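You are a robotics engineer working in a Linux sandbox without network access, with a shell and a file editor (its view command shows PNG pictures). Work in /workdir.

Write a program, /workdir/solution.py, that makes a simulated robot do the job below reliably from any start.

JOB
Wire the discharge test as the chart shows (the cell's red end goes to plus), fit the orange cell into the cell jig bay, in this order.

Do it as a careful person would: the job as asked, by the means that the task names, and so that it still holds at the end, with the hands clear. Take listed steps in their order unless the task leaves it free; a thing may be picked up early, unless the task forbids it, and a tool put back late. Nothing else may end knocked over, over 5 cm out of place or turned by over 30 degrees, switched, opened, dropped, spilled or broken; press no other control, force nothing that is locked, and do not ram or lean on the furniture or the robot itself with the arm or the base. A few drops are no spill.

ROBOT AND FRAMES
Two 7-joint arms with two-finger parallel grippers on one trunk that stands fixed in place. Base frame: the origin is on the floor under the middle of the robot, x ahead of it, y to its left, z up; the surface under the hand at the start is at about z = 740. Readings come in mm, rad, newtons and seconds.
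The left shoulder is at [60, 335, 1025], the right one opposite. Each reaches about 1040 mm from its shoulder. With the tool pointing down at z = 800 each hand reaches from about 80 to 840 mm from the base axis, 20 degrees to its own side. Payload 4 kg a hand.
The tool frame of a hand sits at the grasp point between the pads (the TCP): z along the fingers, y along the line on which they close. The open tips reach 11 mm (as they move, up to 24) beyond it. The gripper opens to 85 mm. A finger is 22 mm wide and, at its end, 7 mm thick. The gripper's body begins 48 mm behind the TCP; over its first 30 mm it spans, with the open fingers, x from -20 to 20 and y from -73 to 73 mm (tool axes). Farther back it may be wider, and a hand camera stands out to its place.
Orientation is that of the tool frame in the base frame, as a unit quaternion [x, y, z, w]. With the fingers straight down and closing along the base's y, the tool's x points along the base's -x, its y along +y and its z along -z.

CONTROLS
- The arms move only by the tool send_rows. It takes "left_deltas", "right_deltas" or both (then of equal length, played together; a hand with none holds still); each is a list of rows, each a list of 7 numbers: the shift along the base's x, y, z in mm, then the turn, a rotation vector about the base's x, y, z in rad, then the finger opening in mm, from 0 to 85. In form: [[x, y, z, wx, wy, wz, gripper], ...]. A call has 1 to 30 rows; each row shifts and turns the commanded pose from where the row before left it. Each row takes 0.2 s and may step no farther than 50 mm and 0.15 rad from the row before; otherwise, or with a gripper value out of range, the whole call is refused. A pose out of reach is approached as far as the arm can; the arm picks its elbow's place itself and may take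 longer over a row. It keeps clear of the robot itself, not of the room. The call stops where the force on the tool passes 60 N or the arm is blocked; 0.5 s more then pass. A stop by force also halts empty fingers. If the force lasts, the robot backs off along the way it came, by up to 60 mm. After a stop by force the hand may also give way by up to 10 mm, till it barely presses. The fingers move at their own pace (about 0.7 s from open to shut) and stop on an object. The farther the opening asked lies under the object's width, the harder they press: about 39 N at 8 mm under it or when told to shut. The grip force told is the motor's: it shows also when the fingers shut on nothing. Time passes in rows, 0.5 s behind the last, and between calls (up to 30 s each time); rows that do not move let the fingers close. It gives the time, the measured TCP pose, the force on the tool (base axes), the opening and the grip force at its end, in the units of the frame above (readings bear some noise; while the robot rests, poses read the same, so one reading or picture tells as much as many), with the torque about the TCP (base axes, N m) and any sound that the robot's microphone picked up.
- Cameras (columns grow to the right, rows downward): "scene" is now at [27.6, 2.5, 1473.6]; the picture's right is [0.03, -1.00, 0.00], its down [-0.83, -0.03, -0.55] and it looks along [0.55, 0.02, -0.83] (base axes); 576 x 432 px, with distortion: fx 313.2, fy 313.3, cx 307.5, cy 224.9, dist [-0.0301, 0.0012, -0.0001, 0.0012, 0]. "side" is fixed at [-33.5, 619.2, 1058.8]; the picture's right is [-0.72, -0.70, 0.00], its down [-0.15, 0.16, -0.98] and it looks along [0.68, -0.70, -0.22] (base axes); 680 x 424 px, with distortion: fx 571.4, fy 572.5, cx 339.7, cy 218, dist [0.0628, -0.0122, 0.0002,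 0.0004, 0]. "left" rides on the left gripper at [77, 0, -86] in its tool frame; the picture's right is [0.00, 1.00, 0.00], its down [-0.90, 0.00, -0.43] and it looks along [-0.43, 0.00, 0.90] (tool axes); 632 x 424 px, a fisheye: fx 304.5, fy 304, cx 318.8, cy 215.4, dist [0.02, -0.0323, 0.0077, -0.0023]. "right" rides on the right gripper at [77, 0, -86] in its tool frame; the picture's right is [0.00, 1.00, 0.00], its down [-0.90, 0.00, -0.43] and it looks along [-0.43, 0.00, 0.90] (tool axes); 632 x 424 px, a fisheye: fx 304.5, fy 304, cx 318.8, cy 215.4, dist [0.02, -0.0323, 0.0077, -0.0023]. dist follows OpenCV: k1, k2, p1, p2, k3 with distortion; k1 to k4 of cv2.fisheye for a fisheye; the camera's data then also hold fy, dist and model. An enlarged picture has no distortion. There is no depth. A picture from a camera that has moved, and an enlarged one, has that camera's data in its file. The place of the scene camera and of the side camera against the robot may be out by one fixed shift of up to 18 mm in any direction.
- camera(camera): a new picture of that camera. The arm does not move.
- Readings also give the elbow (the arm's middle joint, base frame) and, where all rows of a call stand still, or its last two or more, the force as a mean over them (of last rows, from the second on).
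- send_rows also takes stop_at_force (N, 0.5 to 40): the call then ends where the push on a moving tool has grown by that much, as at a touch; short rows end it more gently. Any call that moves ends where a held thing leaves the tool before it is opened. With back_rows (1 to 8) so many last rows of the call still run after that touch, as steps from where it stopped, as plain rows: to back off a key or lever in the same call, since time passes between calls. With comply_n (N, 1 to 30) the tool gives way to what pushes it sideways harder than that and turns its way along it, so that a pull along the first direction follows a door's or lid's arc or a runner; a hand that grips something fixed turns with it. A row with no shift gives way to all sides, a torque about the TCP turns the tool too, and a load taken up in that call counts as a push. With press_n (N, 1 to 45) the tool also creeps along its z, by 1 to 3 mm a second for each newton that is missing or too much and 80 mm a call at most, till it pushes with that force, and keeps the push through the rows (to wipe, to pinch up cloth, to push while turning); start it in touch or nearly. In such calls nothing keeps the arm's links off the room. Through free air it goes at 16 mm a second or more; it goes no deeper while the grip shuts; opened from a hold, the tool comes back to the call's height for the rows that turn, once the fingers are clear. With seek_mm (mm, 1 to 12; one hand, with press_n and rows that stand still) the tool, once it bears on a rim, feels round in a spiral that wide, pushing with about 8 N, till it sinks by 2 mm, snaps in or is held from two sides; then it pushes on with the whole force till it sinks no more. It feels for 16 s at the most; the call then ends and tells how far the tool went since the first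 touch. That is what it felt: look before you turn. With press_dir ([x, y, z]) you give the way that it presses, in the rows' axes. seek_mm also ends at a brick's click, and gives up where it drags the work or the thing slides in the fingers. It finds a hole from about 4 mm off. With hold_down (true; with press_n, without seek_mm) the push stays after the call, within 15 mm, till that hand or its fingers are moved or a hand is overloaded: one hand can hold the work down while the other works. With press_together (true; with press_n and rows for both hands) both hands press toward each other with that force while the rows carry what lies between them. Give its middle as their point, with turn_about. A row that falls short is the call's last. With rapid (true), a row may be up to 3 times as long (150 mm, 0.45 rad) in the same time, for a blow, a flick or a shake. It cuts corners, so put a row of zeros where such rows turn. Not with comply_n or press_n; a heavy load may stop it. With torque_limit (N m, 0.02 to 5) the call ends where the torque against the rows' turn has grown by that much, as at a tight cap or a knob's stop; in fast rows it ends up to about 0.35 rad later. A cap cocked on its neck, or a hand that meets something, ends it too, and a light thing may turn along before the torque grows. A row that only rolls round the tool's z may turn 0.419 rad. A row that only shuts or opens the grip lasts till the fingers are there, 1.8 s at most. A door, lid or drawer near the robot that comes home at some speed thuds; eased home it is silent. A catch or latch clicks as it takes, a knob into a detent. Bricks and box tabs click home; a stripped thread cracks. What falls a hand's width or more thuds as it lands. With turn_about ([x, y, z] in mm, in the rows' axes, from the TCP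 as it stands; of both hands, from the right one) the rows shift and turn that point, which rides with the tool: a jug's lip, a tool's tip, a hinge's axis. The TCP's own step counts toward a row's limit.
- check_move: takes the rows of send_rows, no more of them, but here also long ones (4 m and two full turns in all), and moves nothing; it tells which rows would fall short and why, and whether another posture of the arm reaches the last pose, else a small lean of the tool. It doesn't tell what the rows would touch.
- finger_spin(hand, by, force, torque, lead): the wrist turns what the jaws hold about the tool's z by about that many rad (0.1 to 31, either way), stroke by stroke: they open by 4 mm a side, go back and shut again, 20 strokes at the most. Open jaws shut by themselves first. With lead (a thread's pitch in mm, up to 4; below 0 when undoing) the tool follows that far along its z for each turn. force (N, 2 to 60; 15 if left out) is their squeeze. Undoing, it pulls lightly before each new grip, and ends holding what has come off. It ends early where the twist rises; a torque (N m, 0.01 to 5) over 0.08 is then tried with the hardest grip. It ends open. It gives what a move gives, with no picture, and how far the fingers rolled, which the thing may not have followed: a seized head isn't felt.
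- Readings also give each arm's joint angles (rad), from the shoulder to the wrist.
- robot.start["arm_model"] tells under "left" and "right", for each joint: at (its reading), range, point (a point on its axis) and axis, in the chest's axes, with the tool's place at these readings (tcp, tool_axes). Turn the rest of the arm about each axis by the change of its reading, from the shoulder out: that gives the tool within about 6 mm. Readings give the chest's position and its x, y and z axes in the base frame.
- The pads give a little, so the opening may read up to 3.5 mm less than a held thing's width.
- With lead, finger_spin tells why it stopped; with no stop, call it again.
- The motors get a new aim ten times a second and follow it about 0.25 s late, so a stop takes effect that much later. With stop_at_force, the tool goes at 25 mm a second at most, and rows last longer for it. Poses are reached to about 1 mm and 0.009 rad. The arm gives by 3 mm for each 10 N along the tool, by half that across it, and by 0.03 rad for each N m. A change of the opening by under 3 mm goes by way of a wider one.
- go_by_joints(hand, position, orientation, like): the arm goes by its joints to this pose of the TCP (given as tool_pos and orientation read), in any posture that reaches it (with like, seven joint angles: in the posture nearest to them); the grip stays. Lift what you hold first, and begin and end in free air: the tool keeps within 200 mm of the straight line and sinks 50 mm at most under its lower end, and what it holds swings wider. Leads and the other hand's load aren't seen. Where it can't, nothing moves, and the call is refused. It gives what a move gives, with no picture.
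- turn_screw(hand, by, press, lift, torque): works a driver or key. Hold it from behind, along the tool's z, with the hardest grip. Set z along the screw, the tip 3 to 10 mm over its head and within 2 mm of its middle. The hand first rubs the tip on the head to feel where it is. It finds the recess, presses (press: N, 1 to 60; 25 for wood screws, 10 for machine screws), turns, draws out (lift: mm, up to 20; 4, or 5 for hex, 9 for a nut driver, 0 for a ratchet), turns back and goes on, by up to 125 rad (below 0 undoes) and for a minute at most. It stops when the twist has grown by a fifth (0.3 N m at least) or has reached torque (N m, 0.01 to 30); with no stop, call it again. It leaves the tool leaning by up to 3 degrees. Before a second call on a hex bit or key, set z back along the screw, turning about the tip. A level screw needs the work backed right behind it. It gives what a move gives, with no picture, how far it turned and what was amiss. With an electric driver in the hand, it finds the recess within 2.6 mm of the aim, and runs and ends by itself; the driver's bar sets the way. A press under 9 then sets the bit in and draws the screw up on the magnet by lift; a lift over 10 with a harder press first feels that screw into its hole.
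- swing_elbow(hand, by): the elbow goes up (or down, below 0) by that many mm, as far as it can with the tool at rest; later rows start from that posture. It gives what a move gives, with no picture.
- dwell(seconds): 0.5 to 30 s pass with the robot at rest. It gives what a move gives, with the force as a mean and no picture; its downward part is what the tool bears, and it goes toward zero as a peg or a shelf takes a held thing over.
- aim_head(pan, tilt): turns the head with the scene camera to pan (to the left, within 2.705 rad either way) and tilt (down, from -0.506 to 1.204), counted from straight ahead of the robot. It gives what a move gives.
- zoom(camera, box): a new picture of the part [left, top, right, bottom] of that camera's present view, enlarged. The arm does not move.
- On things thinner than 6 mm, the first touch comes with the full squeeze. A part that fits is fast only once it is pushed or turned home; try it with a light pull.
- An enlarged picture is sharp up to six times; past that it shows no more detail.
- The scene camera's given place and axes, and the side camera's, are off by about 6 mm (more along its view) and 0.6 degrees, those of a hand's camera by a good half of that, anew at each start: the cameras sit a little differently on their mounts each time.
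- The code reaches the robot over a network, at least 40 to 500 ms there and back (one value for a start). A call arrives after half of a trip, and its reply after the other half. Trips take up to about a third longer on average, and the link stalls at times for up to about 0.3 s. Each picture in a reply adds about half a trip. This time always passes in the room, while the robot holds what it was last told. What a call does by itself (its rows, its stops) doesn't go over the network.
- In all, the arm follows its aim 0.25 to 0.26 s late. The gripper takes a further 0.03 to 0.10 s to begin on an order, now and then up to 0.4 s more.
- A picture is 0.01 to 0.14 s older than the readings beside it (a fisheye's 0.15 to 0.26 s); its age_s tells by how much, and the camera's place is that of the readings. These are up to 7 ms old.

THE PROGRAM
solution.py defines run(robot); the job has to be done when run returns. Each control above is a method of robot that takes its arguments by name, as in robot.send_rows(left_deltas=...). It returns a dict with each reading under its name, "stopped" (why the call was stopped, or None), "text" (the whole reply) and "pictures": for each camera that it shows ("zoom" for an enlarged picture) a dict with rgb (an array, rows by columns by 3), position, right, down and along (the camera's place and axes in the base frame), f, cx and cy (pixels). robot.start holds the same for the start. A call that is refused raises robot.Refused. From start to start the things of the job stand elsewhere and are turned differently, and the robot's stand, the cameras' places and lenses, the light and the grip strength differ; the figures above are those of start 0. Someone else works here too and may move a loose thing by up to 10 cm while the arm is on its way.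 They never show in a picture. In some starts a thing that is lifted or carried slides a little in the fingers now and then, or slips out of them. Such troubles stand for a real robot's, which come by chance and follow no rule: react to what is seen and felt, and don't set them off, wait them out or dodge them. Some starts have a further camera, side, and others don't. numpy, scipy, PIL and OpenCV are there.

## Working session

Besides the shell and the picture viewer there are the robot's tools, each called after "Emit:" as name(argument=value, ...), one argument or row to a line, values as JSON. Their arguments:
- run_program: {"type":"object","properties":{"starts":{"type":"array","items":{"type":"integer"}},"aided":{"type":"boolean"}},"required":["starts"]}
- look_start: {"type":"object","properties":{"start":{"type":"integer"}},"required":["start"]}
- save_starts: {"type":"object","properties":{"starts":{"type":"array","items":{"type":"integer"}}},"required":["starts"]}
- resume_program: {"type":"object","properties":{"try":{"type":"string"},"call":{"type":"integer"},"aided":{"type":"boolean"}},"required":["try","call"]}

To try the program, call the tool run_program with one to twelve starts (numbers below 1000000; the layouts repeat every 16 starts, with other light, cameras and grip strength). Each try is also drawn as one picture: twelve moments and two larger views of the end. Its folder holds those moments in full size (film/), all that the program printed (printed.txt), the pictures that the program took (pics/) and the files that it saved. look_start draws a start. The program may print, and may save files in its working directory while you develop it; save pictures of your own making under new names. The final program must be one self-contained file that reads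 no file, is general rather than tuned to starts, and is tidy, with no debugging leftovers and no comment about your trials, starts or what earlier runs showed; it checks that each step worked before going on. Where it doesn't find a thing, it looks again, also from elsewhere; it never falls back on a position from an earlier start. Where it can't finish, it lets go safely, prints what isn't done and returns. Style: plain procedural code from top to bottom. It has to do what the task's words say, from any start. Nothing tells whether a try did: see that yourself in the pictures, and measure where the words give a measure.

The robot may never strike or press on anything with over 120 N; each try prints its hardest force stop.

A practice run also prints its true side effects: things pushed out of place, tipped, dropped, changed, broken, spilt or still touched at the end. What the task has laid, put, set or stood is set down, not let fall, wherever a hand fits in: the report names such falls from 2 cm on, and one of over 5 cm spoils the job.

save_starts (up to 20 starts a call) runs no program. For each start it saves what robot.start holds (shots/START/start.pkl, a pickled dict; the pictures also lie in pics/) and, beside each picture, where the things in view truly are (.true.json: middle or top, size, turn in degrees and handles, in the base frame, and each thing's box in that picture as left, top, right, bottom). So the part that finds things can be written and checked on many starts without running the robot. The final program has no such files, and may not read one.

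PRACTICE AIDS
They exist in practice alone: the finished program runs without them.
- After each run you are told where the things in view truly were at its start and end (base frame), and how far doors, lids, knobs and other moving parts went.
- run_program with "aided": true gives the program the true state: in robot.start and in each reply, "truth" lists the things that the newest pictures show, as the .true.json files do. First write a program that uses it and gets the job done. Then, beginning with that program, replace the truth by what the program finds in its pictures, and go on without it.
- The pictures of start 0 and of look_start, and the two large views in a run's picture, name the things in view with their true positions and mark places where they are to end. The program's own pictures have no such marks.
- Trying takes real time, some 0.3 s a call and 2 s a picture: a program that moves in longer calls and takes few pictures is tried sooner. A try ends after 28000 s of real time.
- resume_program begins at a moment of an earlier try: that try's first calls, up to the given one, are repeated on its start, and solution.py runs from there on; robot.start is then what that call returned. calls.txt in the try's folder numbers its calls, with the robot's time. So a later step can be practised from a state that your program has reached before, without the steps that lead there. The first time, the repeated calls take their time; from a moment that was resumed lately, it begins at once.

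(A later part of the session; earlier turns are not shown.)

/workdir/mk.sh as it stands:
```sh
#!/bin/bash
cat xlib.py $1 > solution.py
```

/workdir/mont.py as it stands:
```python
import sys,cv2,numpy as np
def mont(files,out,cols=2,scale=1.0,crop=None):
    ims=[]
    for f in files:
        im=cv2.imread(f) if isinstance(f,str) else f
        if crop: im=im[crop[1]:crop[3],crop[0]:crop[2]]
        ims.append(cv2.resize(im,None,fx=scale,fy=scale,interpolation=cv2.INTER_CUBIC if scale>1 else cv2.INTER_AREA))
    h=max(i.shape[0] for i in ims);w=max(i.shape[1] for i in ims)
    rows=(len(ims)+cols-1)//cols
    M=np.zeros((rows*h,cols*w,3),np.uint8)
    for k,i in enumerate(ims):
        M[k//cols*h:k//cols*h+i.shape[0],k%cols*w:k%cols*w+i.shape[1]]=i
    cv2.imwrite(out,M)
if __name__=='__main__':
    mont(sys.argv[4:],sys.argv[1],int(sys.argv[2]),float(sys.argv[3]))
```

View /workdir/v/a.png

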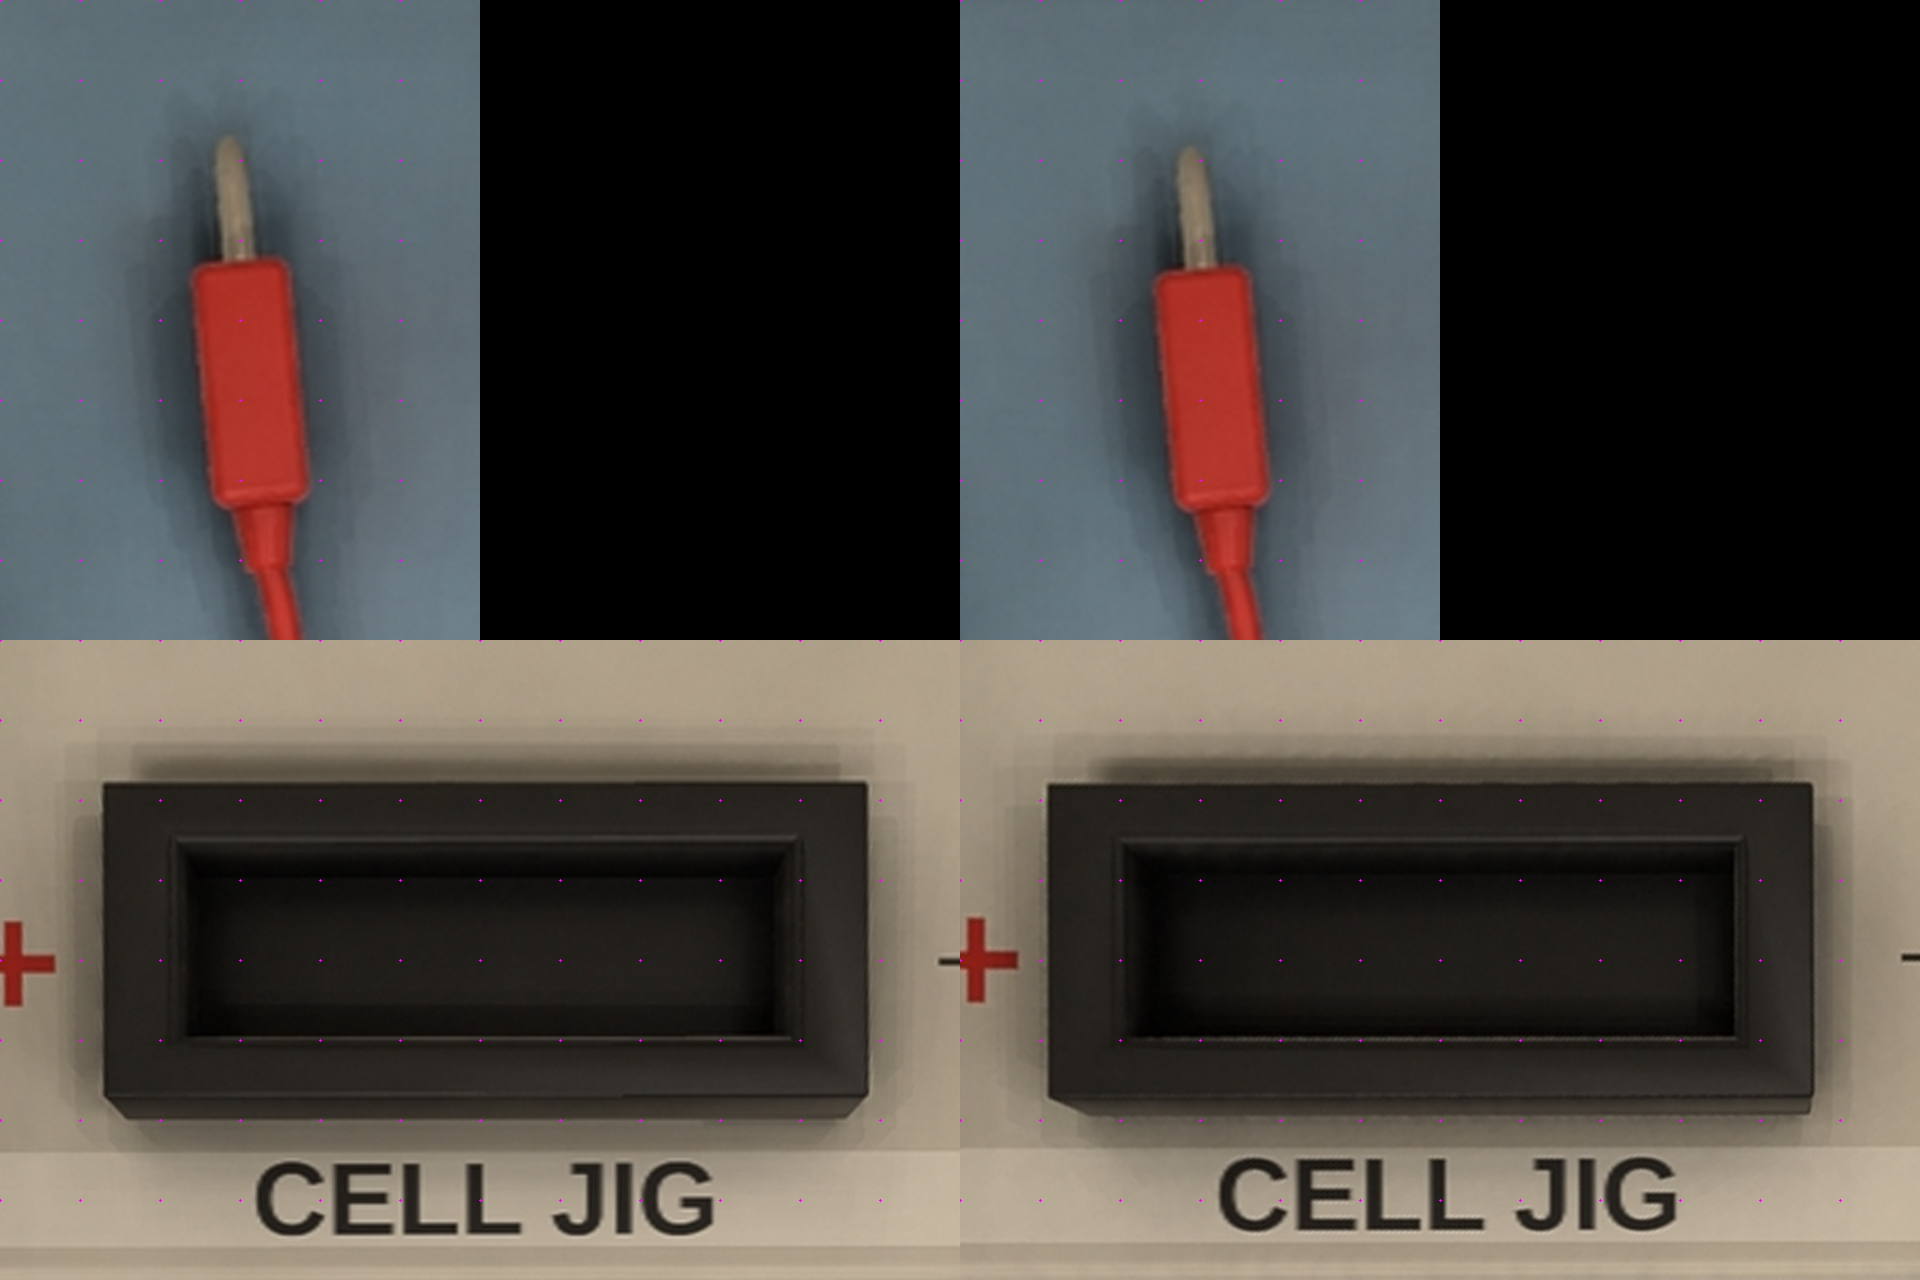

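```bash
cd /workdir; cat > xlib.py <<'E'
import numpy as np, cv2, pickle, time
from scipy.spatial.transform import Rotation as Rot
np.set_printoptions(precision=1,suppress=True,linewidth=170)
DOWN=np.diag([-1.,1,-1])
def ori(yaw=0,lean=0):
    return Rot.from_euler('z',yaw,degrees=True).as_matrix()@Rot.from_euler('y',-lean,degrees=True).as_matrix()@DOWN
class X:
    def __init__(s,robot):
        s.r=robot; s.last=robot.start; s.log=[]
        s.g={h:min(85,max(0,robot.start[h+'_grip_width'])) for h in('left','right')}
    def p(s,h): return np.array(s.last[h+'_tool_pos'],float)
    def R(s,h): return Rot.from_quat(s.last[h+'_orientation']).as_matrix()
    def rows(s,h,rows,q=False,**kw):
        for i in range(0,len(rows),30):
            r=s.r.send_rows(**{h+'_deltas':rows[i:i+30]},**kw)
            s.last=r
            if r['stopped']: break
        if not q: s.show(h)
        return r
    def show(s,h):
        r=s.last
        extra=[l for l in r['text'].split('\n') if not l.startswith(('left','right','chest','head','clock'))]
        print('  ',h,r[h+'_tool_pos'],'F',r[h+'_ft_force'],'g',r[h+'_grip_width'],r[h+'_finger_force'],r['stopped'],'t',r['clock'],extra)
    def move(s,h,p=None,R=None,g=None,step=40,astep=.14,still=0,fix=0,tol=.4,**kw):
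        p=s.p(h) if p is None else np.array(p,float); R=s.R(h) if R is None else R
        if g is not None: s.g[h]=g
        for k in range(fix+1):
            d=p-s.p(h); w=Rot.from_matrix(R@s.R(h).T).as_rotvec()
            if k and np.linalg.norm(d)<tol: break
            n=int(max(1,np.ceil(np.linalg.norm(d)/step),np.ceil(np.linalg.norm(w)/astep)))
            rows=[[*map(float,d/n),*map(float,w/n),s.g[h]]]*n+[[0,0,0,0,0,0,s.g[h]]]*still
            r=s.rows(h,rows,q=True,**kw)
            print('move',p,'err',s.p(h)-p,np.degrees(Rot.from_matrix(R@s.R(h).T).as_rotvec()),end='');s.show(h)
            if r['stopped']: break
        return r
    def grip(s,h,g):
        s.g[h]=g; return s.rows(h,[[0,0,0,0,0,0,g]])
    def cam(s,c,tag=''):
        r=s.r.camera(camera=c); s.log.append((tag,r,s.last)); return r
    def zoom(s,c,box,tag=''):
        r=s.r.zoom(camera=c,box=[int(b) for b in box]); s.log.append((tag,r,s.last)); return r
    def save(s,n='log.pkl'):
        pickle.dump(s.log,open(n,'wb'))
def plugs(r,col):
    return [t for t in r['truth'] if t['name']==col+' plug']
E
cat > e3.py <<'E'
def run(robot):
    x=X(robot);h='left'
    x.move('right',[450,-380,1050])
    for g,lean in((30,0),(12,0),(12,15)):
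        x.move(h,[420,260,780],ori(0,lean),g=g,fix=3)
        x.move(h,[420,260,755],step=1,stop_at_force=4)
    x.move(h,[420,260,800])
    T=plugs(robot.start,'green')
    for t,sy in zip(T,(197.8,97.6)):
        r=x.cam('scene');print(plugs(r,'green'))
        t=min(plugs(r,'green'),key=lambda u:np.linalg.norm(np.array(u['centre'])-t['centre']))
        yaw=t['yaw']+90; a=np.array([np.cos(np.radians(yaw)),np.sin(np.radians(yaw)),0])
        R=ori(yaw,15)
        c=np.array(t['centre'])-a*10
        tcp=c-R[:,2]*16
        x.move(h,tcp+[0,0,60],R,g=26)
        x.move(h,tcp+[0,0,8],R,fix=2)
        x.move(h,tcp,R,fix=2)
        x.zoom(h,[216,160,416,360])
        x.grip(h,0)
        x.zoom(h,[216,160,416,360])
        x.move(h,tcp+[0,0,35])
        r=x.zoom(h,[216,160,416,360]);print(plugs(r,'green'))
        R=ori(0,15)
        tip=np.array([599.7,sy,777.])
        tcp=tip-[33,0,0]-R[:,2]*16
        x.move(h,tcp-[15,0,0],R)
        x.move(h,tcp-[3,0,0],R,fix=4)
        r=x.zoom(h,[216,160,416,360]);print(plugs(r,'green'))
        x.zoom('side',[100,200,400,400])
        for i in range(11):
            x.rows(h,[[2,0,0,0,0,0,0],[0]*7,[0]*7])
        r=x.zoom(h,[216,160,416,360]);print(plugs(r,'green'))
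        x.zoom('side',[100,200,400,400])
        x.grip(h,24)
        x.move(h,x.p(h)+[-10,0,60])
        r=x.cam(h);print(plugs(r,'green'))
        x.zoom('side',[100,200,400,400])
    x.save()
E
./mk.sh e3.py
```

```text
(no output)
```

Emit:
run_program(
  starts=[0],
  aided=true,
)

```text
start 0: the program ran to its end; ended at 82 s after 90 calls; force stops 1, the hardest at 60 N; side effects: none; picture: runs/004_start0/film.png
truly, at the start (base frame, mm): green jumper lead middle [392.0, 186.0, 743.0]; green plug middle [487.0, 205.0, 746.0], turned -94.0 degrees; green plug middle [484.0, 155.0, 746.0], turned -93.0 degrees; yellow jumper lead middle [456.0, 118.0, 743.0]; yellow plug middle [553.0, 103.0, 746.0], turned -116.0 degrees; yellow plug middle [531.0, 58.0, 746.0], turned -116.0 degrees; black jumper lead middle [409.0, -54.0, 743.0]; black plug middle [483.0, 9.0, 746.0], turned -65.0 degrees; black plug middle [504.0, -37.0, 746.0], turned -65.0 degrees; red jumper lead middle [435.0, -124.0, 743.0]; red plug middle [526.0, -91.0, 746.0], turned -85.0 degrees; red plug middle [530.0, -141.0, 746.0], turned -85.0 degrees; white jumper lead middle [452.0, -256.0, 743.0]; white plug middle [531.0, -200.0, 746.0], turned -69.0 degrees; white plug middle [549.0, -247.0, 746.0], turned -69.0 degrees; orange cell middle [540.0, 271.0, 754.0], turned -109.0 degrees
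truly, at the end (base frame, mm): green jumper lead middle [479.0, 152.0, 743.0]; green plug middle [568.0, 191.0, 746.0], turned -78.0 degrees; green plug middle [568.0, 169.0, 746.0], turned -63.0 degrees; yellow jumper lead middle [532.0, 82.0, 745.0]; yellow plug middle [566.0, 71.0, 746.0], turned 129.0 degrees; yellow plug middle [583.0, -7.0, 746.0], turned -134.0 degrees; black jumper lead middle [409.0, -54.0, 743.0]; black plug middle [483.0, 9.0, 746.0], turned -65.0 degrees; black plug middle [504.0, -37.0, 746.0], turned -65.0 degrees; red jumper lead middle [435.0, -124.0, 743.0]; red plug middle [526.0, -91.0, 746.0], turned -85.0 degrees; red plug middle [530.0, -141.0, 746.0], turned -85.0 degrees; white jumper lead middle [452.0, -256.0, 743.0]; white plug middle [531.0, -200.0, 746.0], turned -69.0 degrees; white plug middle [549.0, -247.0, 746.0], turned -69.0 degrees; orange cell middle [540.0, 271.0, 754.0], turned -109.0 degrees
0.3 -0.1  0. ]   left [559.8, 97.7, 792.3] F [-1.9, 3.8, 1.3] g 3.0 39.2 None t 66.8 ['stops so far: 1, the hardest at 60 N']
[{'name': 'green plug', 'centre': [568.0, 191.0, 746.0], 'size': [12.0, 12.0, 46.0], 'yaw': -78.0, 'tilt': 90, 'foot_top_z': [740.0, 752.0]}, {'name': 'green plug', 'centre': [568.0, 169.0, 746.0], 'size': [12.0, 12.0, 46.0], 'yaw': -63.0, 'tilt': 90, 'foot_top_z': [740.0, 752.0]}]
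   left [561.6, 97.0, 791.7] F [-0.6, 3.6, 2.2] g 3.0 39.1 None t 68.1 ['stops so far: 1, the hardest at 60 N']
   left [564.6, 97.6, 791.3] F [-1.3, 2.1, 1.4] g 3.0 38.7 None t 69.2 ['stops so far: 1, the hardest at 60 N']
   left [566.1, 97.5, 791.1] F [-2.5, 3.1, 2.1] g 3.0 39.0 None t 70.4 ['stops so far: 1, the hardest at 60 N']
   left [566.5, 96.6, 789.8] F [-5.2, 2.7, 1.9] g 3.0 38.6 None t 71.5 ['stops so far: 1, the hardest at 60 N']
   left [570.8, 96.0, 790.9] F [-2.2, 1.3, 0.2] g 3.0 38.8 None t 72.7 ['stops so far: 1, the hardest at 60 N']
   left [572.4, 95.8, 790.6] F [-0.1, -0.6, -0.9] g 3.0 39.0 None t 73.8 ['stops so far: 1, the hardest at 60 N']
   left [574.7, 96.0, 791.2] F [-1.8, 0.3, 2.2] g 3.0 38.6 None t 75.0 ['stops so far: 1, the hardest at 60 N']
   left [576.5, 95.2, 790.3] F [-2.4, -0.5, 0.9] g 3.0 38.9 None t 76.2 ['stops so far: 1, the hardest at 60 N']
   left [578.4, 95.2, 790.7] F [-0.9, -0.2, 0.1] g 3.0 38.6 None t 77.3 ['stops so far: 1, the hardest at 60 N']
   left [580.0, 95.2, 791.1] F [-1.3, 0.2, -0.1] g 3.0 39.0 None t 78.5 ['stops so far: 1, the hardest at 60 N']
   left [581.9, 95.5, 791.4] F [-1.6, -0.4, 0.6] g 3.0 38.5 None t 79.6 ['stops so far: 1, the hardest at 60 N']
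[{'name': 'green plug', 'centre': [568.0, 191.0, 746.0], 'size': [12.0, 12.0, 46.0], 'yaw': -78.0, 'tilt': 90, 'foot_top_z': [740.0, 752.0]}, {'name': 'green plug', 'centre': [568.0, 169.0, 746.0], 'size': [12.0, 12.0, 46.0], 'yaw': -63.0, 'tilt': 90, 'foot_top_z': [740.0, 752.0]}]
   left [581.9, 94.3, 791.5] F [-1.1, -0.2, 0.0] g 23.8 0.1 None t 80.9 ['stops so far: 1, the hardest at 60 N']
move [571.9  94.3 851.5] err [-1.8  0.7  0.5] [ 0.   0.2 -0.1]   left [570.1, 95.0, 852.0] F [0.0, 0.2, -0.3] g 23.8 0.0 None t 82.0 ['stops so far: 1, the hardest at 60 N']
[{'name': 'green plug', 'centre': [568.0, 191.0, 746.0], 'size': [12.0, 12.0, 46.0], 'yaw': -78.0, 'tilt': 90, 'foot_top_z': [740.0, 752.0]}, {'name': 'green plug', 'centre': [568.0, 169.0, 746.0], 'size': [12.0, 12.0, 46.0], 'yaw': -63.0, 'tilt': 90, 'foot_top_z': [740.0, 752.0]}]
```

```bash
cd /workdir; D=$(ls -d runs/* | tail -1); cut -c1-330 $D/printed.txt | sed "s/'size': \[12.0, 12.0, 46.0\], //g; s/'name': //g"; python3 mont.py v/a.png 4 0.7 $(ls $D/pics/*zoom.png | head -16)
```

```text
move [ 450. -380. 1050.] err [-0.1 -1.   0.9] [-0.2  0.1  0. ]   right [449.9, -381.0, 1050.9] F [0.1, 0.0, -0.1] g 85.3 0.0 None t 1.6 []
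move [420. 260. 780.] err [-1.4  0.4 -1. ] [ 0.  -0.1  0.1]   left [418.6, 260.4, 779.0] F [-0.1, 0.5, 0.1] g 29.4 0.0 None t 3.7 []
move [420. 260. 780.] err [ 0.8 -0.3  1.6] [0.  0.  0.1]   left [420.8, 259.7, 781.6] F [-0.1, 0.5, 0.3] g 29.4 0.1 None t 4.5 []
move [420. 260. 780.] err [ 0.  -0.3  0.2] [0.  0.  0.1]   left [420.0, 259.7, 780.2] F [-0.6, 0.6, -0.6] g 29.4 0.1 None t 5.2 []
move [420. 260. 755.] err [1.4 0.  8.6] [ 0.   0.  -0.1]   left [421.4, 260.0, 763.6] F [0.4, -0.2, 0.0] g 29.4 0.0 stopped in row 20 (left hand): the force on the tool changed by as much as was asked; the commanded pose now lies on the row's line, as far along as the tool got t 9.8 ["stopped in row 20 (left hand): the force on 
move [420. 260. 780.] err [-0.8 -0.1  0. ] [ 0.   0.  -0.3]   left [419.2, 259.9, 780.0] F [0.5, -0.7, 0.3] g 11.6 0.1 None t 11.0 []
move [420. 260. 780.] err [-0.8  0.  -0.1] [0.  0.  0.1]   left [419.2, 260.0, 779.9] F [-0.2, 0.2, 0.0] g 11.6 0.1 None t 11.8 []
move [420. 260. 780.] err [ 0.2  0.  -0.5] [0. 0. 0.]   left [420.2, 260.0, 779.5] F [-0.6, -0.7, 0.2] g 11.6 0.1 None t 12.5 []
move [420. 260. 780.] err [ 0.2  0.  -0.5] [0.  0.  0.1]   left [420.2, 260.0, 779.5] F [-1.1, -0.6, -0.2] g 11.6 0.1 None t 13.3 []
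move [420. 260. 755.] err [ 0.7 -0.6  9.5] [ 0.   0.  -0.1]   left [420.7, 259.4, 764.5] F [-0.4, -0.9, 0.1] g 11.6 0.0 stopped in row 18 (left hand): the force on the tool changed by as much as was asked; the commanded pose now lies on the row's line, as far along as the tool got t 17.4 ["stopped in row 18 (left hand): the forc
move [420. 260. 780.] err [0.3 1.  1. ] [ 0.2 -0.1  0. ]   left [420.3, 261.0, 781.0] F [0.9, -0.4, -0.3] g 11.6 0.0 None t 18.7 []
move [420. 260. 780.] err [-0.6 -0.1 -0.1] [-0.4  0.4  0.1]   left [419.4, 259.9, 779.9] F [-0.3, -0.1, 0.2] g 11.6 0.1 None t 19.4 []
move [420. 260. 780.] err [-0.3  0.1 -0.1] [ 0.1 -0.1 -0.1]   left [419.7, 260.1, 779.9] F [0.7, -0.5, 0.4] g 11.6 0.1 None t 20.2 []
move [420. 260. 755.] err [ 0.8  0.1 11.2] [0.1 0.  0. ]   left [420.8, 260.1, 766.2] F [0.3, 0.3, 0.8] g 11.6 0.0 stopped in row 15 (left hand): the force on the tool changed by as much as was asked; the commanded pose now lies on the row's line, as far along as the tool got t 23.7 ["stopped in row 15 (left hand): the force on 
move [420. 260. 800.] err [ 1.3 -1.6  0.1] [-0.1  0.1 -0. ]   left [421.3, 258.4, 800.1] F [-0.4, 0.4, 0.1] g 11.6 0.0 None t 24.5 []
[{'green plug', 'centre': [487.0, 205.0, 746.0], 'yaw': -94.0, 'tilt': 90, 'foot_top_z': [740.0, 752.0]}, {'green plug', 'centre': [484.0, 155.0, 746.0], 'yaw': -93.0, 'tilt': 90, 'foot_top_z': [740.0, 752.0]}]
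move [472.9 206.  821.5] err [ 0.5 -1.3 -1.2] [-0.1 -0.6  0. ]   left [473.4, 204.7, 820.3] F [-1.2, -1.8, -0.3] g 25.4 0.1 None t 25.5 []
move [472.9 206.  769.5] err [-0.6  0.5  0.9] [0.1 0.5 0.1]   left [472.3, 206.5, 770.4] F [-0.3, 0.4, -0.4] g 25.4 0.0 None t 26.7 []
move [472.9 206.  769.5] err [-0.6  0.5 -0.1] [ 0.  -0.2  0.2]   left [472.3, 206.5, 769.4] F [-0.3, 0.9, -0.5] g 25.4 0.0 None t 27.5 []
move [472.9 206.  769.5] err [-0.9  0.1  0.8] [ 0.1 -0.1 -0.4]   left [472.0, 206.1, 770.3] F [-0.1, 0.4, 0.1] g 25.4 0.0 None t 28.2 []
move [472.9 206.  761.5] err [0.5 0.  4.3] [ 0.  -0.1  0.1]   left [473.4, 206.0, 765.8] F [-2.0, 0.7, 10.2] g 25.4 0.1 None t 29.0 []
move [472.9 206.  761.5] err [0.5 0.1 4.2] [0.2 0.1 0.1]   left [473.4, 206.1, 765.7] F [-4.2, -0.2, 17.5] g 25.8 1.0 None t 29.7 []
move [472.9 206.  761.5] err [ 0.4 -0.5  4.1] [-0.3  0.4  0. ]   left [473.3, 205.5, 765.6] F [-6.1, 2.6, 28.1] g 26.7 3.8 None t 30.5 []
   left [473.5, 203.2, 766.2] F [-6.0, -0.5, 28.1] g 11.8 39.0 None t 31.9 []
move [472.9 206.  796.5] err [ -3.4   3.2 -14.4] [-0.3 -0.5 -0.2]   left [469.5, 209.2, 782.1] F [0.7, 0.8, 0.2] g 11.8 38.9 None t 32.9 []
[{'green plug', 'centre': [482.0, 208.0, 763.0], 'yaw': -95.0, 'tilt': 91, 'foot_top_z': [756.0, 769.0]}, {'green plug', 'centre': [484.0, 155.0, 746.0], 'yaw': -94.0, 'tilt': 90, 'foot_top_z': [740.0, 752.0]}]
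move [547.6 197.8 792.5] err [ 2.1  1.3 -1.4] [ 0.1 -0.3  0. ]   left [549.7, 199.1, 791.1] F [-0.2, -0.7, 0.7] g 11.8 38.6 None t 33.9 []
move [559.6 197.8 792.5] err [-0.5  0.6  1.2] [0.1 0.3 0. ]   left [559.1, 198.4, 793.7] F [0.2, 0.4, -0.6] g 11.8 39.1 None t 34.6 []
move [559.6 197.8 792.5] err [ 0.7 -0.5  0.2] [ 0.1 -0.1  0.1]   left [560.3, 197.3, 792.7] F [-0.2, -0.4, -0.6] g 11.8 38.9 None t 35.4 []
move [559.6 197.8 792.5] err [0.6 0.3 1.6] [-0.2 -0.1  0.1]   left [560.2, 198.1, 794.1] F [-0.3, -0.3, 0.9] g 11.8 39.3 None t 36.3 []
move [559.6 197.8 792.5] err [-1.2 -0.9 -0.5] [ 0.2 -0.1  0. ]   left [558.4, 196.9, 792.0] F [-0.7, 0.1, -0.3] g 11.8 38.7 None t 37.0 []
move [559.6 197.8 792.5] err [-0.1  0.   0.5] [-0.2  0.4  0.1]   left [559.5, 197.8, 793.0] F [0.1, 0.0, -0.4] g 11.8 39.0 None t 37.8 []
[{'green plug', 'centre': [572.0, 198.0, 774.0], 'yaw': -90.0, 'tilt': 91, 'foot_top_z': [767.0, 780.0]}, {'green plug', 'centre': [516.0, 127.0, 746.0], 'yaw': -118.0, 'tilt': 90, 'foot_top_z': [740.0, 752.0]}]
   left [561.4, 197.8, 793.3] F [-0.3, -0.4, -0.3] g 11.8 39.4 None t 39.1 []
   left [563.0, 197.7, 792.1] F [0.4, -0.7, 0.1] g 11.8 38.8 None t 40.2 []
   left [564.1, 197.3, 792.2] F [-1.7, -0.3, 0.2] g 11.8 38.4 None t 41.4 []
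   left [564.3, 197.4, 792.2] F [-3.3, -0.3, 0.7] g 11.8 39.0 None t 42.5 []
   left [564.5, 197.5, 792.0] F [-7.4, -0.1, 1.8] g 11.8 38.8 None t 43.7 []
   left [564.6, 197.5, 792.1] F [-11.2, 0.4, 4.0] g 11.8 38.5 None t 44.9 []
   left [565.0, 197.6, 792.5] F [-16.6, -0.9, 5.9] g 11.8 38.6 None t 46.0 []
   left [565.1, 197.6, 792.6] F [-18.3, -0.1, 4.5] g 11.8 38.6 None t 47.2 []
   left [565.2, 197.6, 792.6] F [-21.8, -0.4, 7.4] g 11.8 38.8 None t 48.3 []
   left [565.3, 197.5, 792.7] F [-25.7, 2.0, 9.0] g 11.8 38.9 None t 49.5 []
   left [565.3, 197.5, 792.7] F [-29.0, 1.5, 11.4] g 11.8 38.6 None t 50.6 []
[{'green plug', 'centre': [578.0, 198.0, 773.0], 'yaw': -90.0, 'tilt': 89, 'foot_top_z': [766.0, 779.0]}, {'green plug', 'centre': [516.0, 127.0, 746.0], 'yaw': -118.0, 'tilt': 90, 'foot_top_z': [740.0, 752.0]}]
   left [565.0, 197.7, 793.0] F [-0.3, 0.3, -0.1] g 23.8 0.2 None t 52.6 []
move [555.  197.7 853. ] err [17.  -0.3 -2. ] [ 0.5  1.5 -0.1]   left [572.0, 197.4, 851.0] F [0.5, 0.0, 0.3] g 23.6 0.0 None t 53.5 []
[{'green plug', 'centre': [572.0, 196.0, 746.0], 'yaw': -109.0, 'tilt': 90, 'foot_top_z': [740.0, 752.0]}, {'green plug', 'centre': [517.0, 128.0, 746.0], 'yaw': -125.0, 'tilt': 90, 'foot_top_z': [740.0, 752.0]}]
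[{'green plug', 'centre': [572.0, 196.0, 746.0], 'yaw': -109.0, 'tilt': 90, 'foot_top_z': [740.0, 752.0]}, {'green plug', 'centre': [517.0, 128.0, 746.0], 'yaw': -125.0, 'tilt': 90, 'foot_top_z': [740.0, 752.0]}]
move [505.4 136.1 821.5] err [0.1 0.2 0.5] [-0.3  0.5 -0.3]   left [505.5, 136.3, 822.0] F [0.7, 0.1, -0.6] g 25.5 0.0 None t 55.4 []
move [505.4 136.1 769.5] err [-1.2  0.6  1.2] [ 0.2 -0.2  0.2]   left [504.2, 136.7, 770.7] F [0.0, -0.4, 0.0] g 25.5 0.1 None t 56.3 []
move [505.4 136.1 769.5] err [ 0.7 -0.1 -1. ] [ 0.1 -0.3  0. ]   left [506.1, 136.0, 768.5] F [-0.3, -0.6, 0.0] g 25.5 0.2 None t 57.1 []
move [505.4 136.1 769.5] err [ 0.2 -0.6  0.5] [0.2 0.3 0.1]   left [505.6, 135.5, 770.0] F [-0.6, -0.1, 0.0] g 25.5 0.1 None t 57.8 []
move [505.4 136.1 761.5] err [ 0.4 -1.4  4.3] [-0.2  0.4  0.2]   left [505.8, 134.7, 765.8] F [-1.4, 0.2, 9.0] g 26.0 1.0 None t 58.6 []
move [505.4 136.1 761.5] err [ 0.5 -1.2  4.2] [ 0.2  0.2 -0.1]   left [505.9, 134.9, 765.7] F [-2.9, -0.7, 18.4] g 26.0 1.2 None t 59.3 []
move [505.4 136.1 761.5] err [ 0.7 -1.1  4.1] [0.2 0.1 0.1]   left [506.1, 135.0, 765.6] F [-2.8, -0.9, 25.0] g 26.5 3.0 None t 60.1 []
   left [506.8, 136.0, 768.9] F [-2.1, -0.9, 4.5] g 13.7 38.8 stopped in row 1 (left hand): the force on the tool passed its limit at 60 N (the readings are from after the stop); the commanded pose is now the measured one t 61.3 ['stops so far: 1, the hardest at 60 N', 'stopped in row 1 (left hand): the force on the tool passed 
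move [505.4 136.1 796.5] err [ 1.6  0.2 -3.5] [-0.1  0.  -0. ]   left [507.0, 136.3, 793.0] F [0.3, -0.8, -0.2] g 13.9 39.0 None t 62.1 ['stops so far: 1, the hardest at 60 N']
[{'green plug', 'centre': [571.0, 196.0, 746.0], 'yaw': -110.0, 'tilt': 90, 'foot_top_z': [740.0, 752.0]}, {'green plug', 'centre': [520.0, 130.0, 771.0], 'yaw': -121.0, 'tilt': 90, 'foot_top_z': [764.0, 779.0]}]
move [547.6  97.6 792.5] err [-2.8  1.6  1.4] [-0.1 -0.3 -0.5]   left [544.8, 99.2, 793.9] F [-2.8, 1.9, -0.2] g 13.4 38.9 None t 63.7 ['stops so far: 1, the hardest at 60 N']
move [559.6  97.6 792.5] err [0.1 1.1 0.9] [-0.3  0.1  0.2]   left [559.7, 98.7, 793.4] F [-2.6, 4.0, 2.0] g 3.0 39.1 None t 64.5 ['heard: thud', 'stops so far: 1, the hardest at 60 N']
move [559.6  97.6 792.5] err [ 0.4  0.4 -0.1] [-0.4  0.1  0.2]   left [560.0, 98.0, 792.4] F [-3.4, 3.8, 2.5] g 3.0 38.8 None t 65.2 ['stops so far: 1, the hardest at 60 N']
move [559.6  97.6 792.5] err [ 0.2  0.3 -0.2] [ 0.4 -0.1 -0.1]   left [559.8, 97.9, 792.3] F [-1.5, 2.7, 1.0] g 3.0 39.2 None t 66.0 ['stops so far: 1, the hardest at 60 N']
move [559.6  97.6 792.5] err [ 0.2  0.1 -0.2] [ 0.3 -0.1  0. ]   left [559.8, 97.7, 792.3] F [-1.9, 3.8, 1.3] g 3.0 39.2 None t 66.8 ['stops so far: 1, the hardest at 60 N']
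[{'green plug', 'centre': [568.0, 191.0, 746.0], 'yaw': -78.0, 'tilt': 90, 'foot_top_z': [740.0, 752.0]}, {'green plug', 'centre': [568.0, 169.0, 746.0], 'yaw': -63.0, 'tilt': 90, 'foot_top_z': [740.0, 752.0]}]
   left [561.6, 97.0, 791.7] F [-0.6, 3.6, 2.2] g 3.0 39.1 None t 68.1 ['stops so far: 1, the hardest at 60 N']
   left [564.6, 97.6, 791.3] F [-1.3, 2.1, 1.4] g 3.0 38.7 None t 69.2 ['stops so far: 1, the hardest at 60 N']
   left [566.1, 97.5, 791.1] F [-2.5, 3.1, 2.1] g 3.0 39.0 None t 70.4 ['stops so far: 1, the hardest at 60 N']
   left [566.5, 96.6, 789.8] F [-5.2, 2.7, 1.9] g 3.0 38.6 None t 71.5 ['stops so far: 1, the hardest at 60 N']
   left [570.8, 96.0, 790.9] F [-2.2, 1.3, 0.2] g 3.0 38.8 None t 72.7 ['stops so far: 1, the hardest at 60 N']
   left [572.4, 95.8, 790.6] F [-0.1, -0.6, -0.9] g 3.0 39.0 None t 73.8 ['stops so far: 1, the hardest at 60 N']
   left [574.7, 96.0, 791.2] F [-1.8, 0.3, 2.2] g 3.0 38.6 None t 75.0 ['stops so far: 1, the hardest at 60 N']
   left [576.5, 95.2, 790.3] F [-2.4, -0.5, 0.9] g 3.0 38.9 None t 76.2 ['stops so far: 1, the hardest at 60 N']
   left [578.4, 95.2, 790.7] F [-0.9, -0.2, 0.1] g 3.0 38.6 None t 77.3 ['stops so far: 1, the hardest at 60 N']
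   left [580.0, 95.2, 791.1] F [-1.3, 0.2, -0.1] g 3.0 39.0 None t 78.5 ['stops so far: 1, the hardest at 60 N']
   left [581.9, 95.5, 791.4] F [-1.6, -0.4, 0.6] g 3.0 38.5 None t 79.6 ['stops so far: 1, the hardest at 60 N']
[{'green plug', 'centre': [568.0, 191.0, 746.0], 'yaw': -78.0, 'tilt': 90, 'foot_top_z': [740.0, 752.0]}, {'green plug', 'centre': [568.0, 169.0, 746.0], 'yaw': -63.0, 'tilt': 90, 'foot_top_z': [740.0, 752.0]}]
   left [581.9, 94.3, 791.5] F [-1.1, -0.2, 0.0] g 23.8 0.1 None t 80.9 ['stops so far: 1, the hardest at 60 N']
move [571.9  94.3 851.5] err [-1.8  0.7  0.5] [ 0.   0.2 -0.1]   left [570.1, 95.0, 852.0] F [0.0, 0.2, -0.3] g 23.8 0.0 None t 82.0 ['stops so far: 1, the hardest at 60 N']
[{'green plug', 'centre': [568.0, 191.0, 746.0], 'yaw': -78.0, 'tilt': 90, 'foot_top_z': [740.0, 752.0]}, {'green plug', 'centre': [568.0, 169.0, 746.0], 'yaw': -63.0, 'tilt': 90, 'foot_top_z': [740.0, 752.0]}]
```

View /workdir/v/a.png

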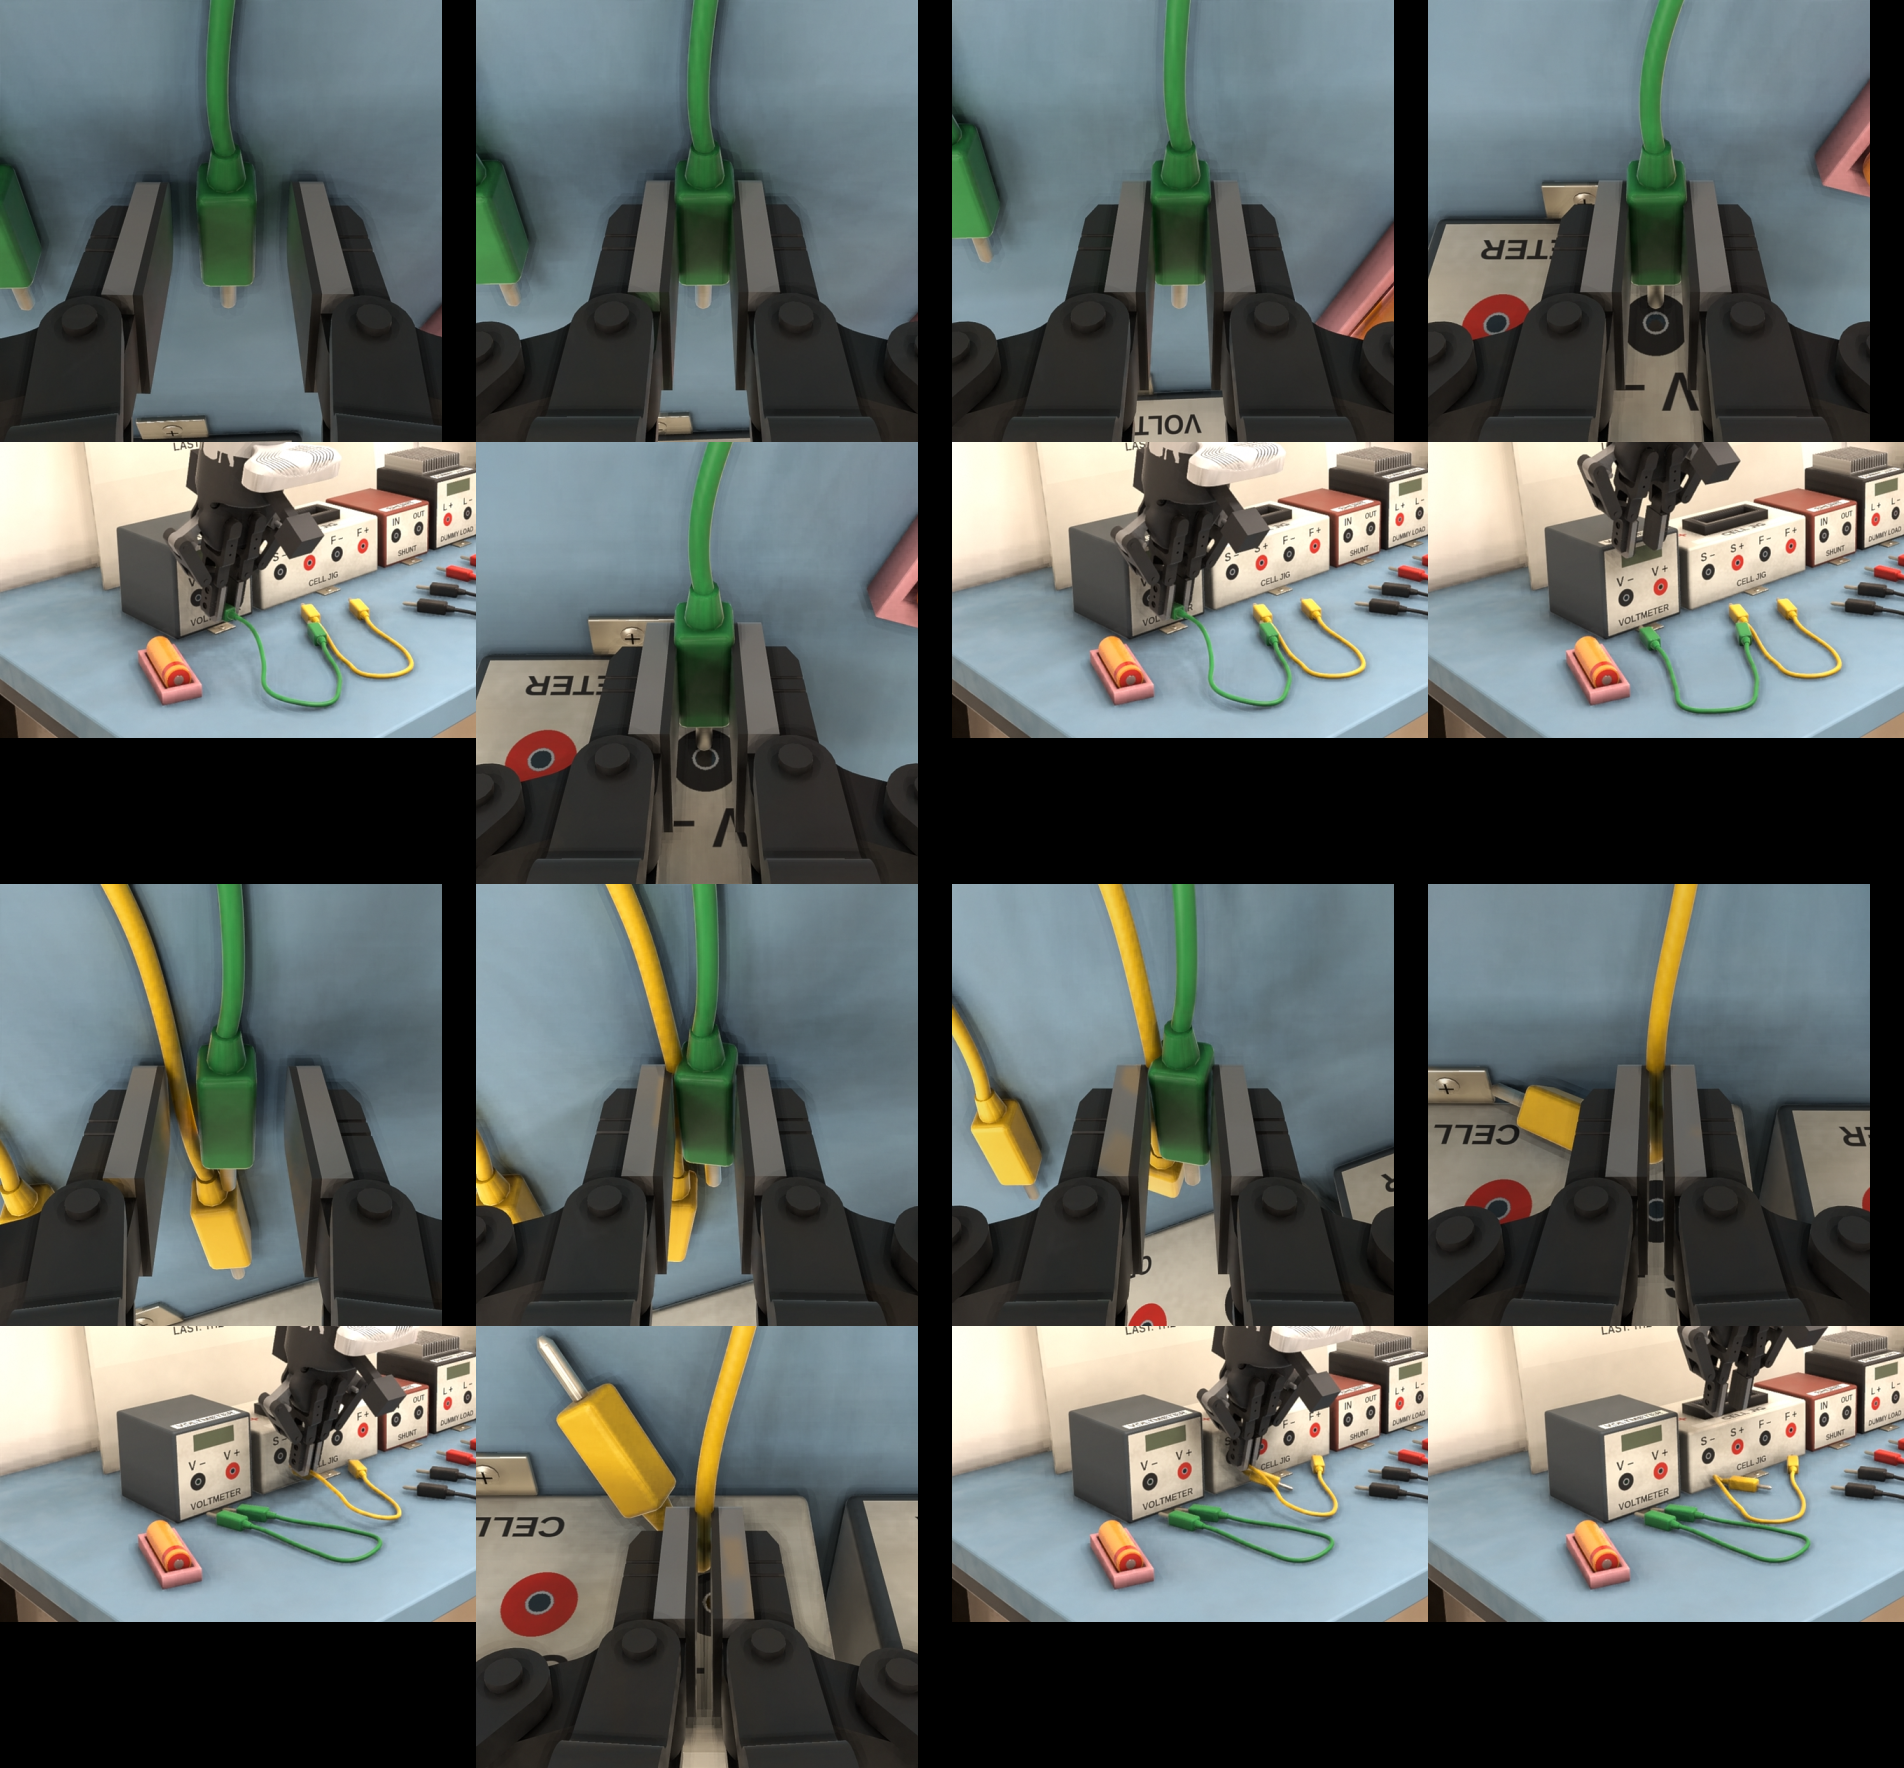

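```bash
cd /workdir; python3 - <<'E'
s=open('xlib.py').read()
s=s.replace("DOWN=np","_f=open('out.txt','w')\nimport builtins\ndef print(*a,**k): builtins.print(*a,file=_f,**k); _f.flush()\nDOWN=np",1)
s=s.replace("""print('move',p,'err',s.p(h)-p,np.degrees(Rot.from_matrix(R@s.R(h).T).as_rotvec()),end='');s.show(h)
            if r['stopped']: break
""","""if r['stopped']: break
        if not q: print('move',p,'err',s.p(h)-p,end='');s.show(h)
""").replace("tol=.4,**kw","tol=.6,q=False,**kw").replace("r['stopped'],'t'","'t'")
s+='''
def ps(r,col): return [(t['centre'],t['yaw'],t['tilt']) for t in plugs(r,col)]
'''
open('xlib.py','w').write(s)
E
cat > e4.py <<'E'
def run(robot):
    x=X(robot);h='left'
    x.move('right',[450,-380,1050],q=True)
    t=plugs(robot.start,'green')[0]
    yaw=t['yaw']+90; a=np.array([np.cos(np.radians(yaw)),np.sin(np.radians(yaw)),0])
    lean=8
    R=ori(yaw,lean)
    c=np.array(t['centre'])-a*12
    off=-R[:,2]*(769.5-746)/np.cos(np.radians(lean))
    tcp=c+off
    x.move(h,tcp+[0,0,60],R,g=20,q=True)
    x.move(h,tcp+[0,0,8],R,fix=2,q=True)
    x.move(h,tcp,R,fix=2)
    x.grip(h,0)
    tipT=x.R(h).T@(np.array(t['centre'])+23*a-x.p(h))
    x.move(h,tcp+[0,0,35],q=True)
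    R=ori(0,lean)
    for dy,dz,mode in((0,0,'f'),(1.5,0,'f'),(0,2.5,'f'),(-2.5,-2,'s'),(0,0,'s')):
        print('--',dy,dz,mode)
        tcp=np.array([599.7,197.8+dy,777.+dz])-R@tipT
        x.move(h,tcp-[12,0,0],R,fix=1,q=True)
        x.move(h,tcp-[3,0,0],R,fix=3)
        if mode=='f':
            x.rows(h,[[2,0,0,0,0,0,0]]*14,stop_at_force=6)
            print(ps(x.cam('scene'),'green'))
            x.rows(h,[[0]*7]*8,press_n=15,press_dir=[1,0,0])
        else:
            x.rows(h,[[0]*7]*3,press_n=20,press_dir=[1,0,0],seek_mm=6)
        r=x.zoom(h,[246,200,386,340]);print(ps(r,'green'))
        x.rows(h,[[0]*7]*3)
        x.zoom('side',[130,220,280,370])
        x.rows(h,[[-1.5,0,0,0,0,0,0]]*2+[[0]*7]*3)
        x.rows(h,[[-1.5,0,0,0,0,0,0]]*2+[[0]*7]*3)
        x.rows(h,[[-1.5,0,0,0,0,0,0]]*2+[[0]*7]*3)
        x.rows(h,[[-2,0,0,0,0,0,0]]*9)
    x.move(h,[480,200,790],q=True);x.move(h,[480,200,770],q=True);x.grip(h,20)
    x.move(h,[480,200,880],q=True)
    for hh,pts in(('left',[(540,271),(400,250),(560,120),(400,50),(640,38),(560,-100)]),('right',[(560,-250),(400,-300),(560,-100),(560,50),(400,50)])):
      for p in pts:
        o=[]
        for yaw in(-180,-120,-90,-60,-40,-20,20,40,60,90,120,180,220):
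            d=np.array([*p,780])-x.p(hh)
            w=Rot.from_matrix(ori(0,8)@x.R(hh).T).as_rotvec()
            r=robot.check_move(**{hh+'_deltas':[[*map(float,d),*map(float,w),20],[0,0,0,0,0,float(np.radians(yaw)),20]]})
            if p==(540,271) and yaw in(-90,20): print(r)
            o.append((yaw,r['text'][:12]))
        print(hh,p,[y for y,t in o if t==o[6 if hh=='left' else 5][1]],o[6][1])
      x.move('left',[450,380,1050],q=True)
E
./mk.sh e4.py
```

```text
(no output)
```

Emit:
run_program(
  starts=[0],
  aided=true,
)

```text
start 0: the program ran to its end; ended at 110 s after 224 calls; force stops 0; side effects: none; picture: runs/005_start0/film.png
truly, at the start (base frame, mm): green jumper lead middle [392.0, 186.0, 743.0]; green plug middle [487.0, 205.0, 746.0], turned -94.0 degrees; green plug middle [484.0, 155.0, 746.0], turned -93.0 degrees; yellow jumper lead middle [456.0, 118.0, 743.0]; yellow plug middle [553.0, 103.0, 746.0], turned -116.0 degrees; yellow plug middle [531.0, 58.0, 746.0], turned -116.0 degrees; black jumper lead middle [409.0, -54.0, 743.0]; black plug middle [483.0, 9.0, 746.0], turned -65.0 degrees; black plug middle [504.0, -37.0, 746.0], turned -65.0 degrees; red jumper lead middle [435.0, -124.0, 743.0]; red plug middle [526.0, -91.0, 746.0], turned -85.0 degrees; red plug middle [530.0, -141.0, 746.0], turned -85.0 degrees; white jumper lead middle [452.0, -256.0, 743.0]; white plug middle [531.0, -200.0, 746.0], turned -69.0 degrees; white plug middle [549.0, -247.0, 746.0], turned -69.0 degrees; orange cell middle [540.0, 271.0, 754.0], turned -109.0 degrees
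truly, at the end (base frame, mm): green jumper lead middle [411.0, 170.0, 743.0]; green plug middle [497.0, 202.0, 746.0], turned -89.0 degrees; green plug middle [511.0, 134.0, 746.0], turned -101.0 degrees; yellow jumper lead middle [453.0, 106.0, 743.0]; yellow plug middle [554.0, 98.0, 746.0], turned -110.0 degrees; yellow plug middle [532.0, 58.0, 746.0], turned -109.0 degrees; black jumper lead middle [409.0, -54.0, 743.0]; black plug middle [483.0, 9.0, 746.0], turned -65.0 degrees; black plug middle [504.0, -37.0, 746.0], turned -65.0 degrees; red jumper lead middle [435.0, -124.0, 743.0]; red plug middle [526.0, -91.0, 746.0], turned -85.0 degrees; red plug middle [530.0, -141.0, 746.0], turned -85.0 degrees; white jumper lead middle [452.0, -256.0, 743.0]; white plug middle [531.0, -200.0, 746.0], turned -69.0 degrees; white plug middle [549.0, -247.0, 746.0], turned -69.0 degrees; orange cell middle [540.0, 271.0, 754.0], turned -109.0 degrees
```

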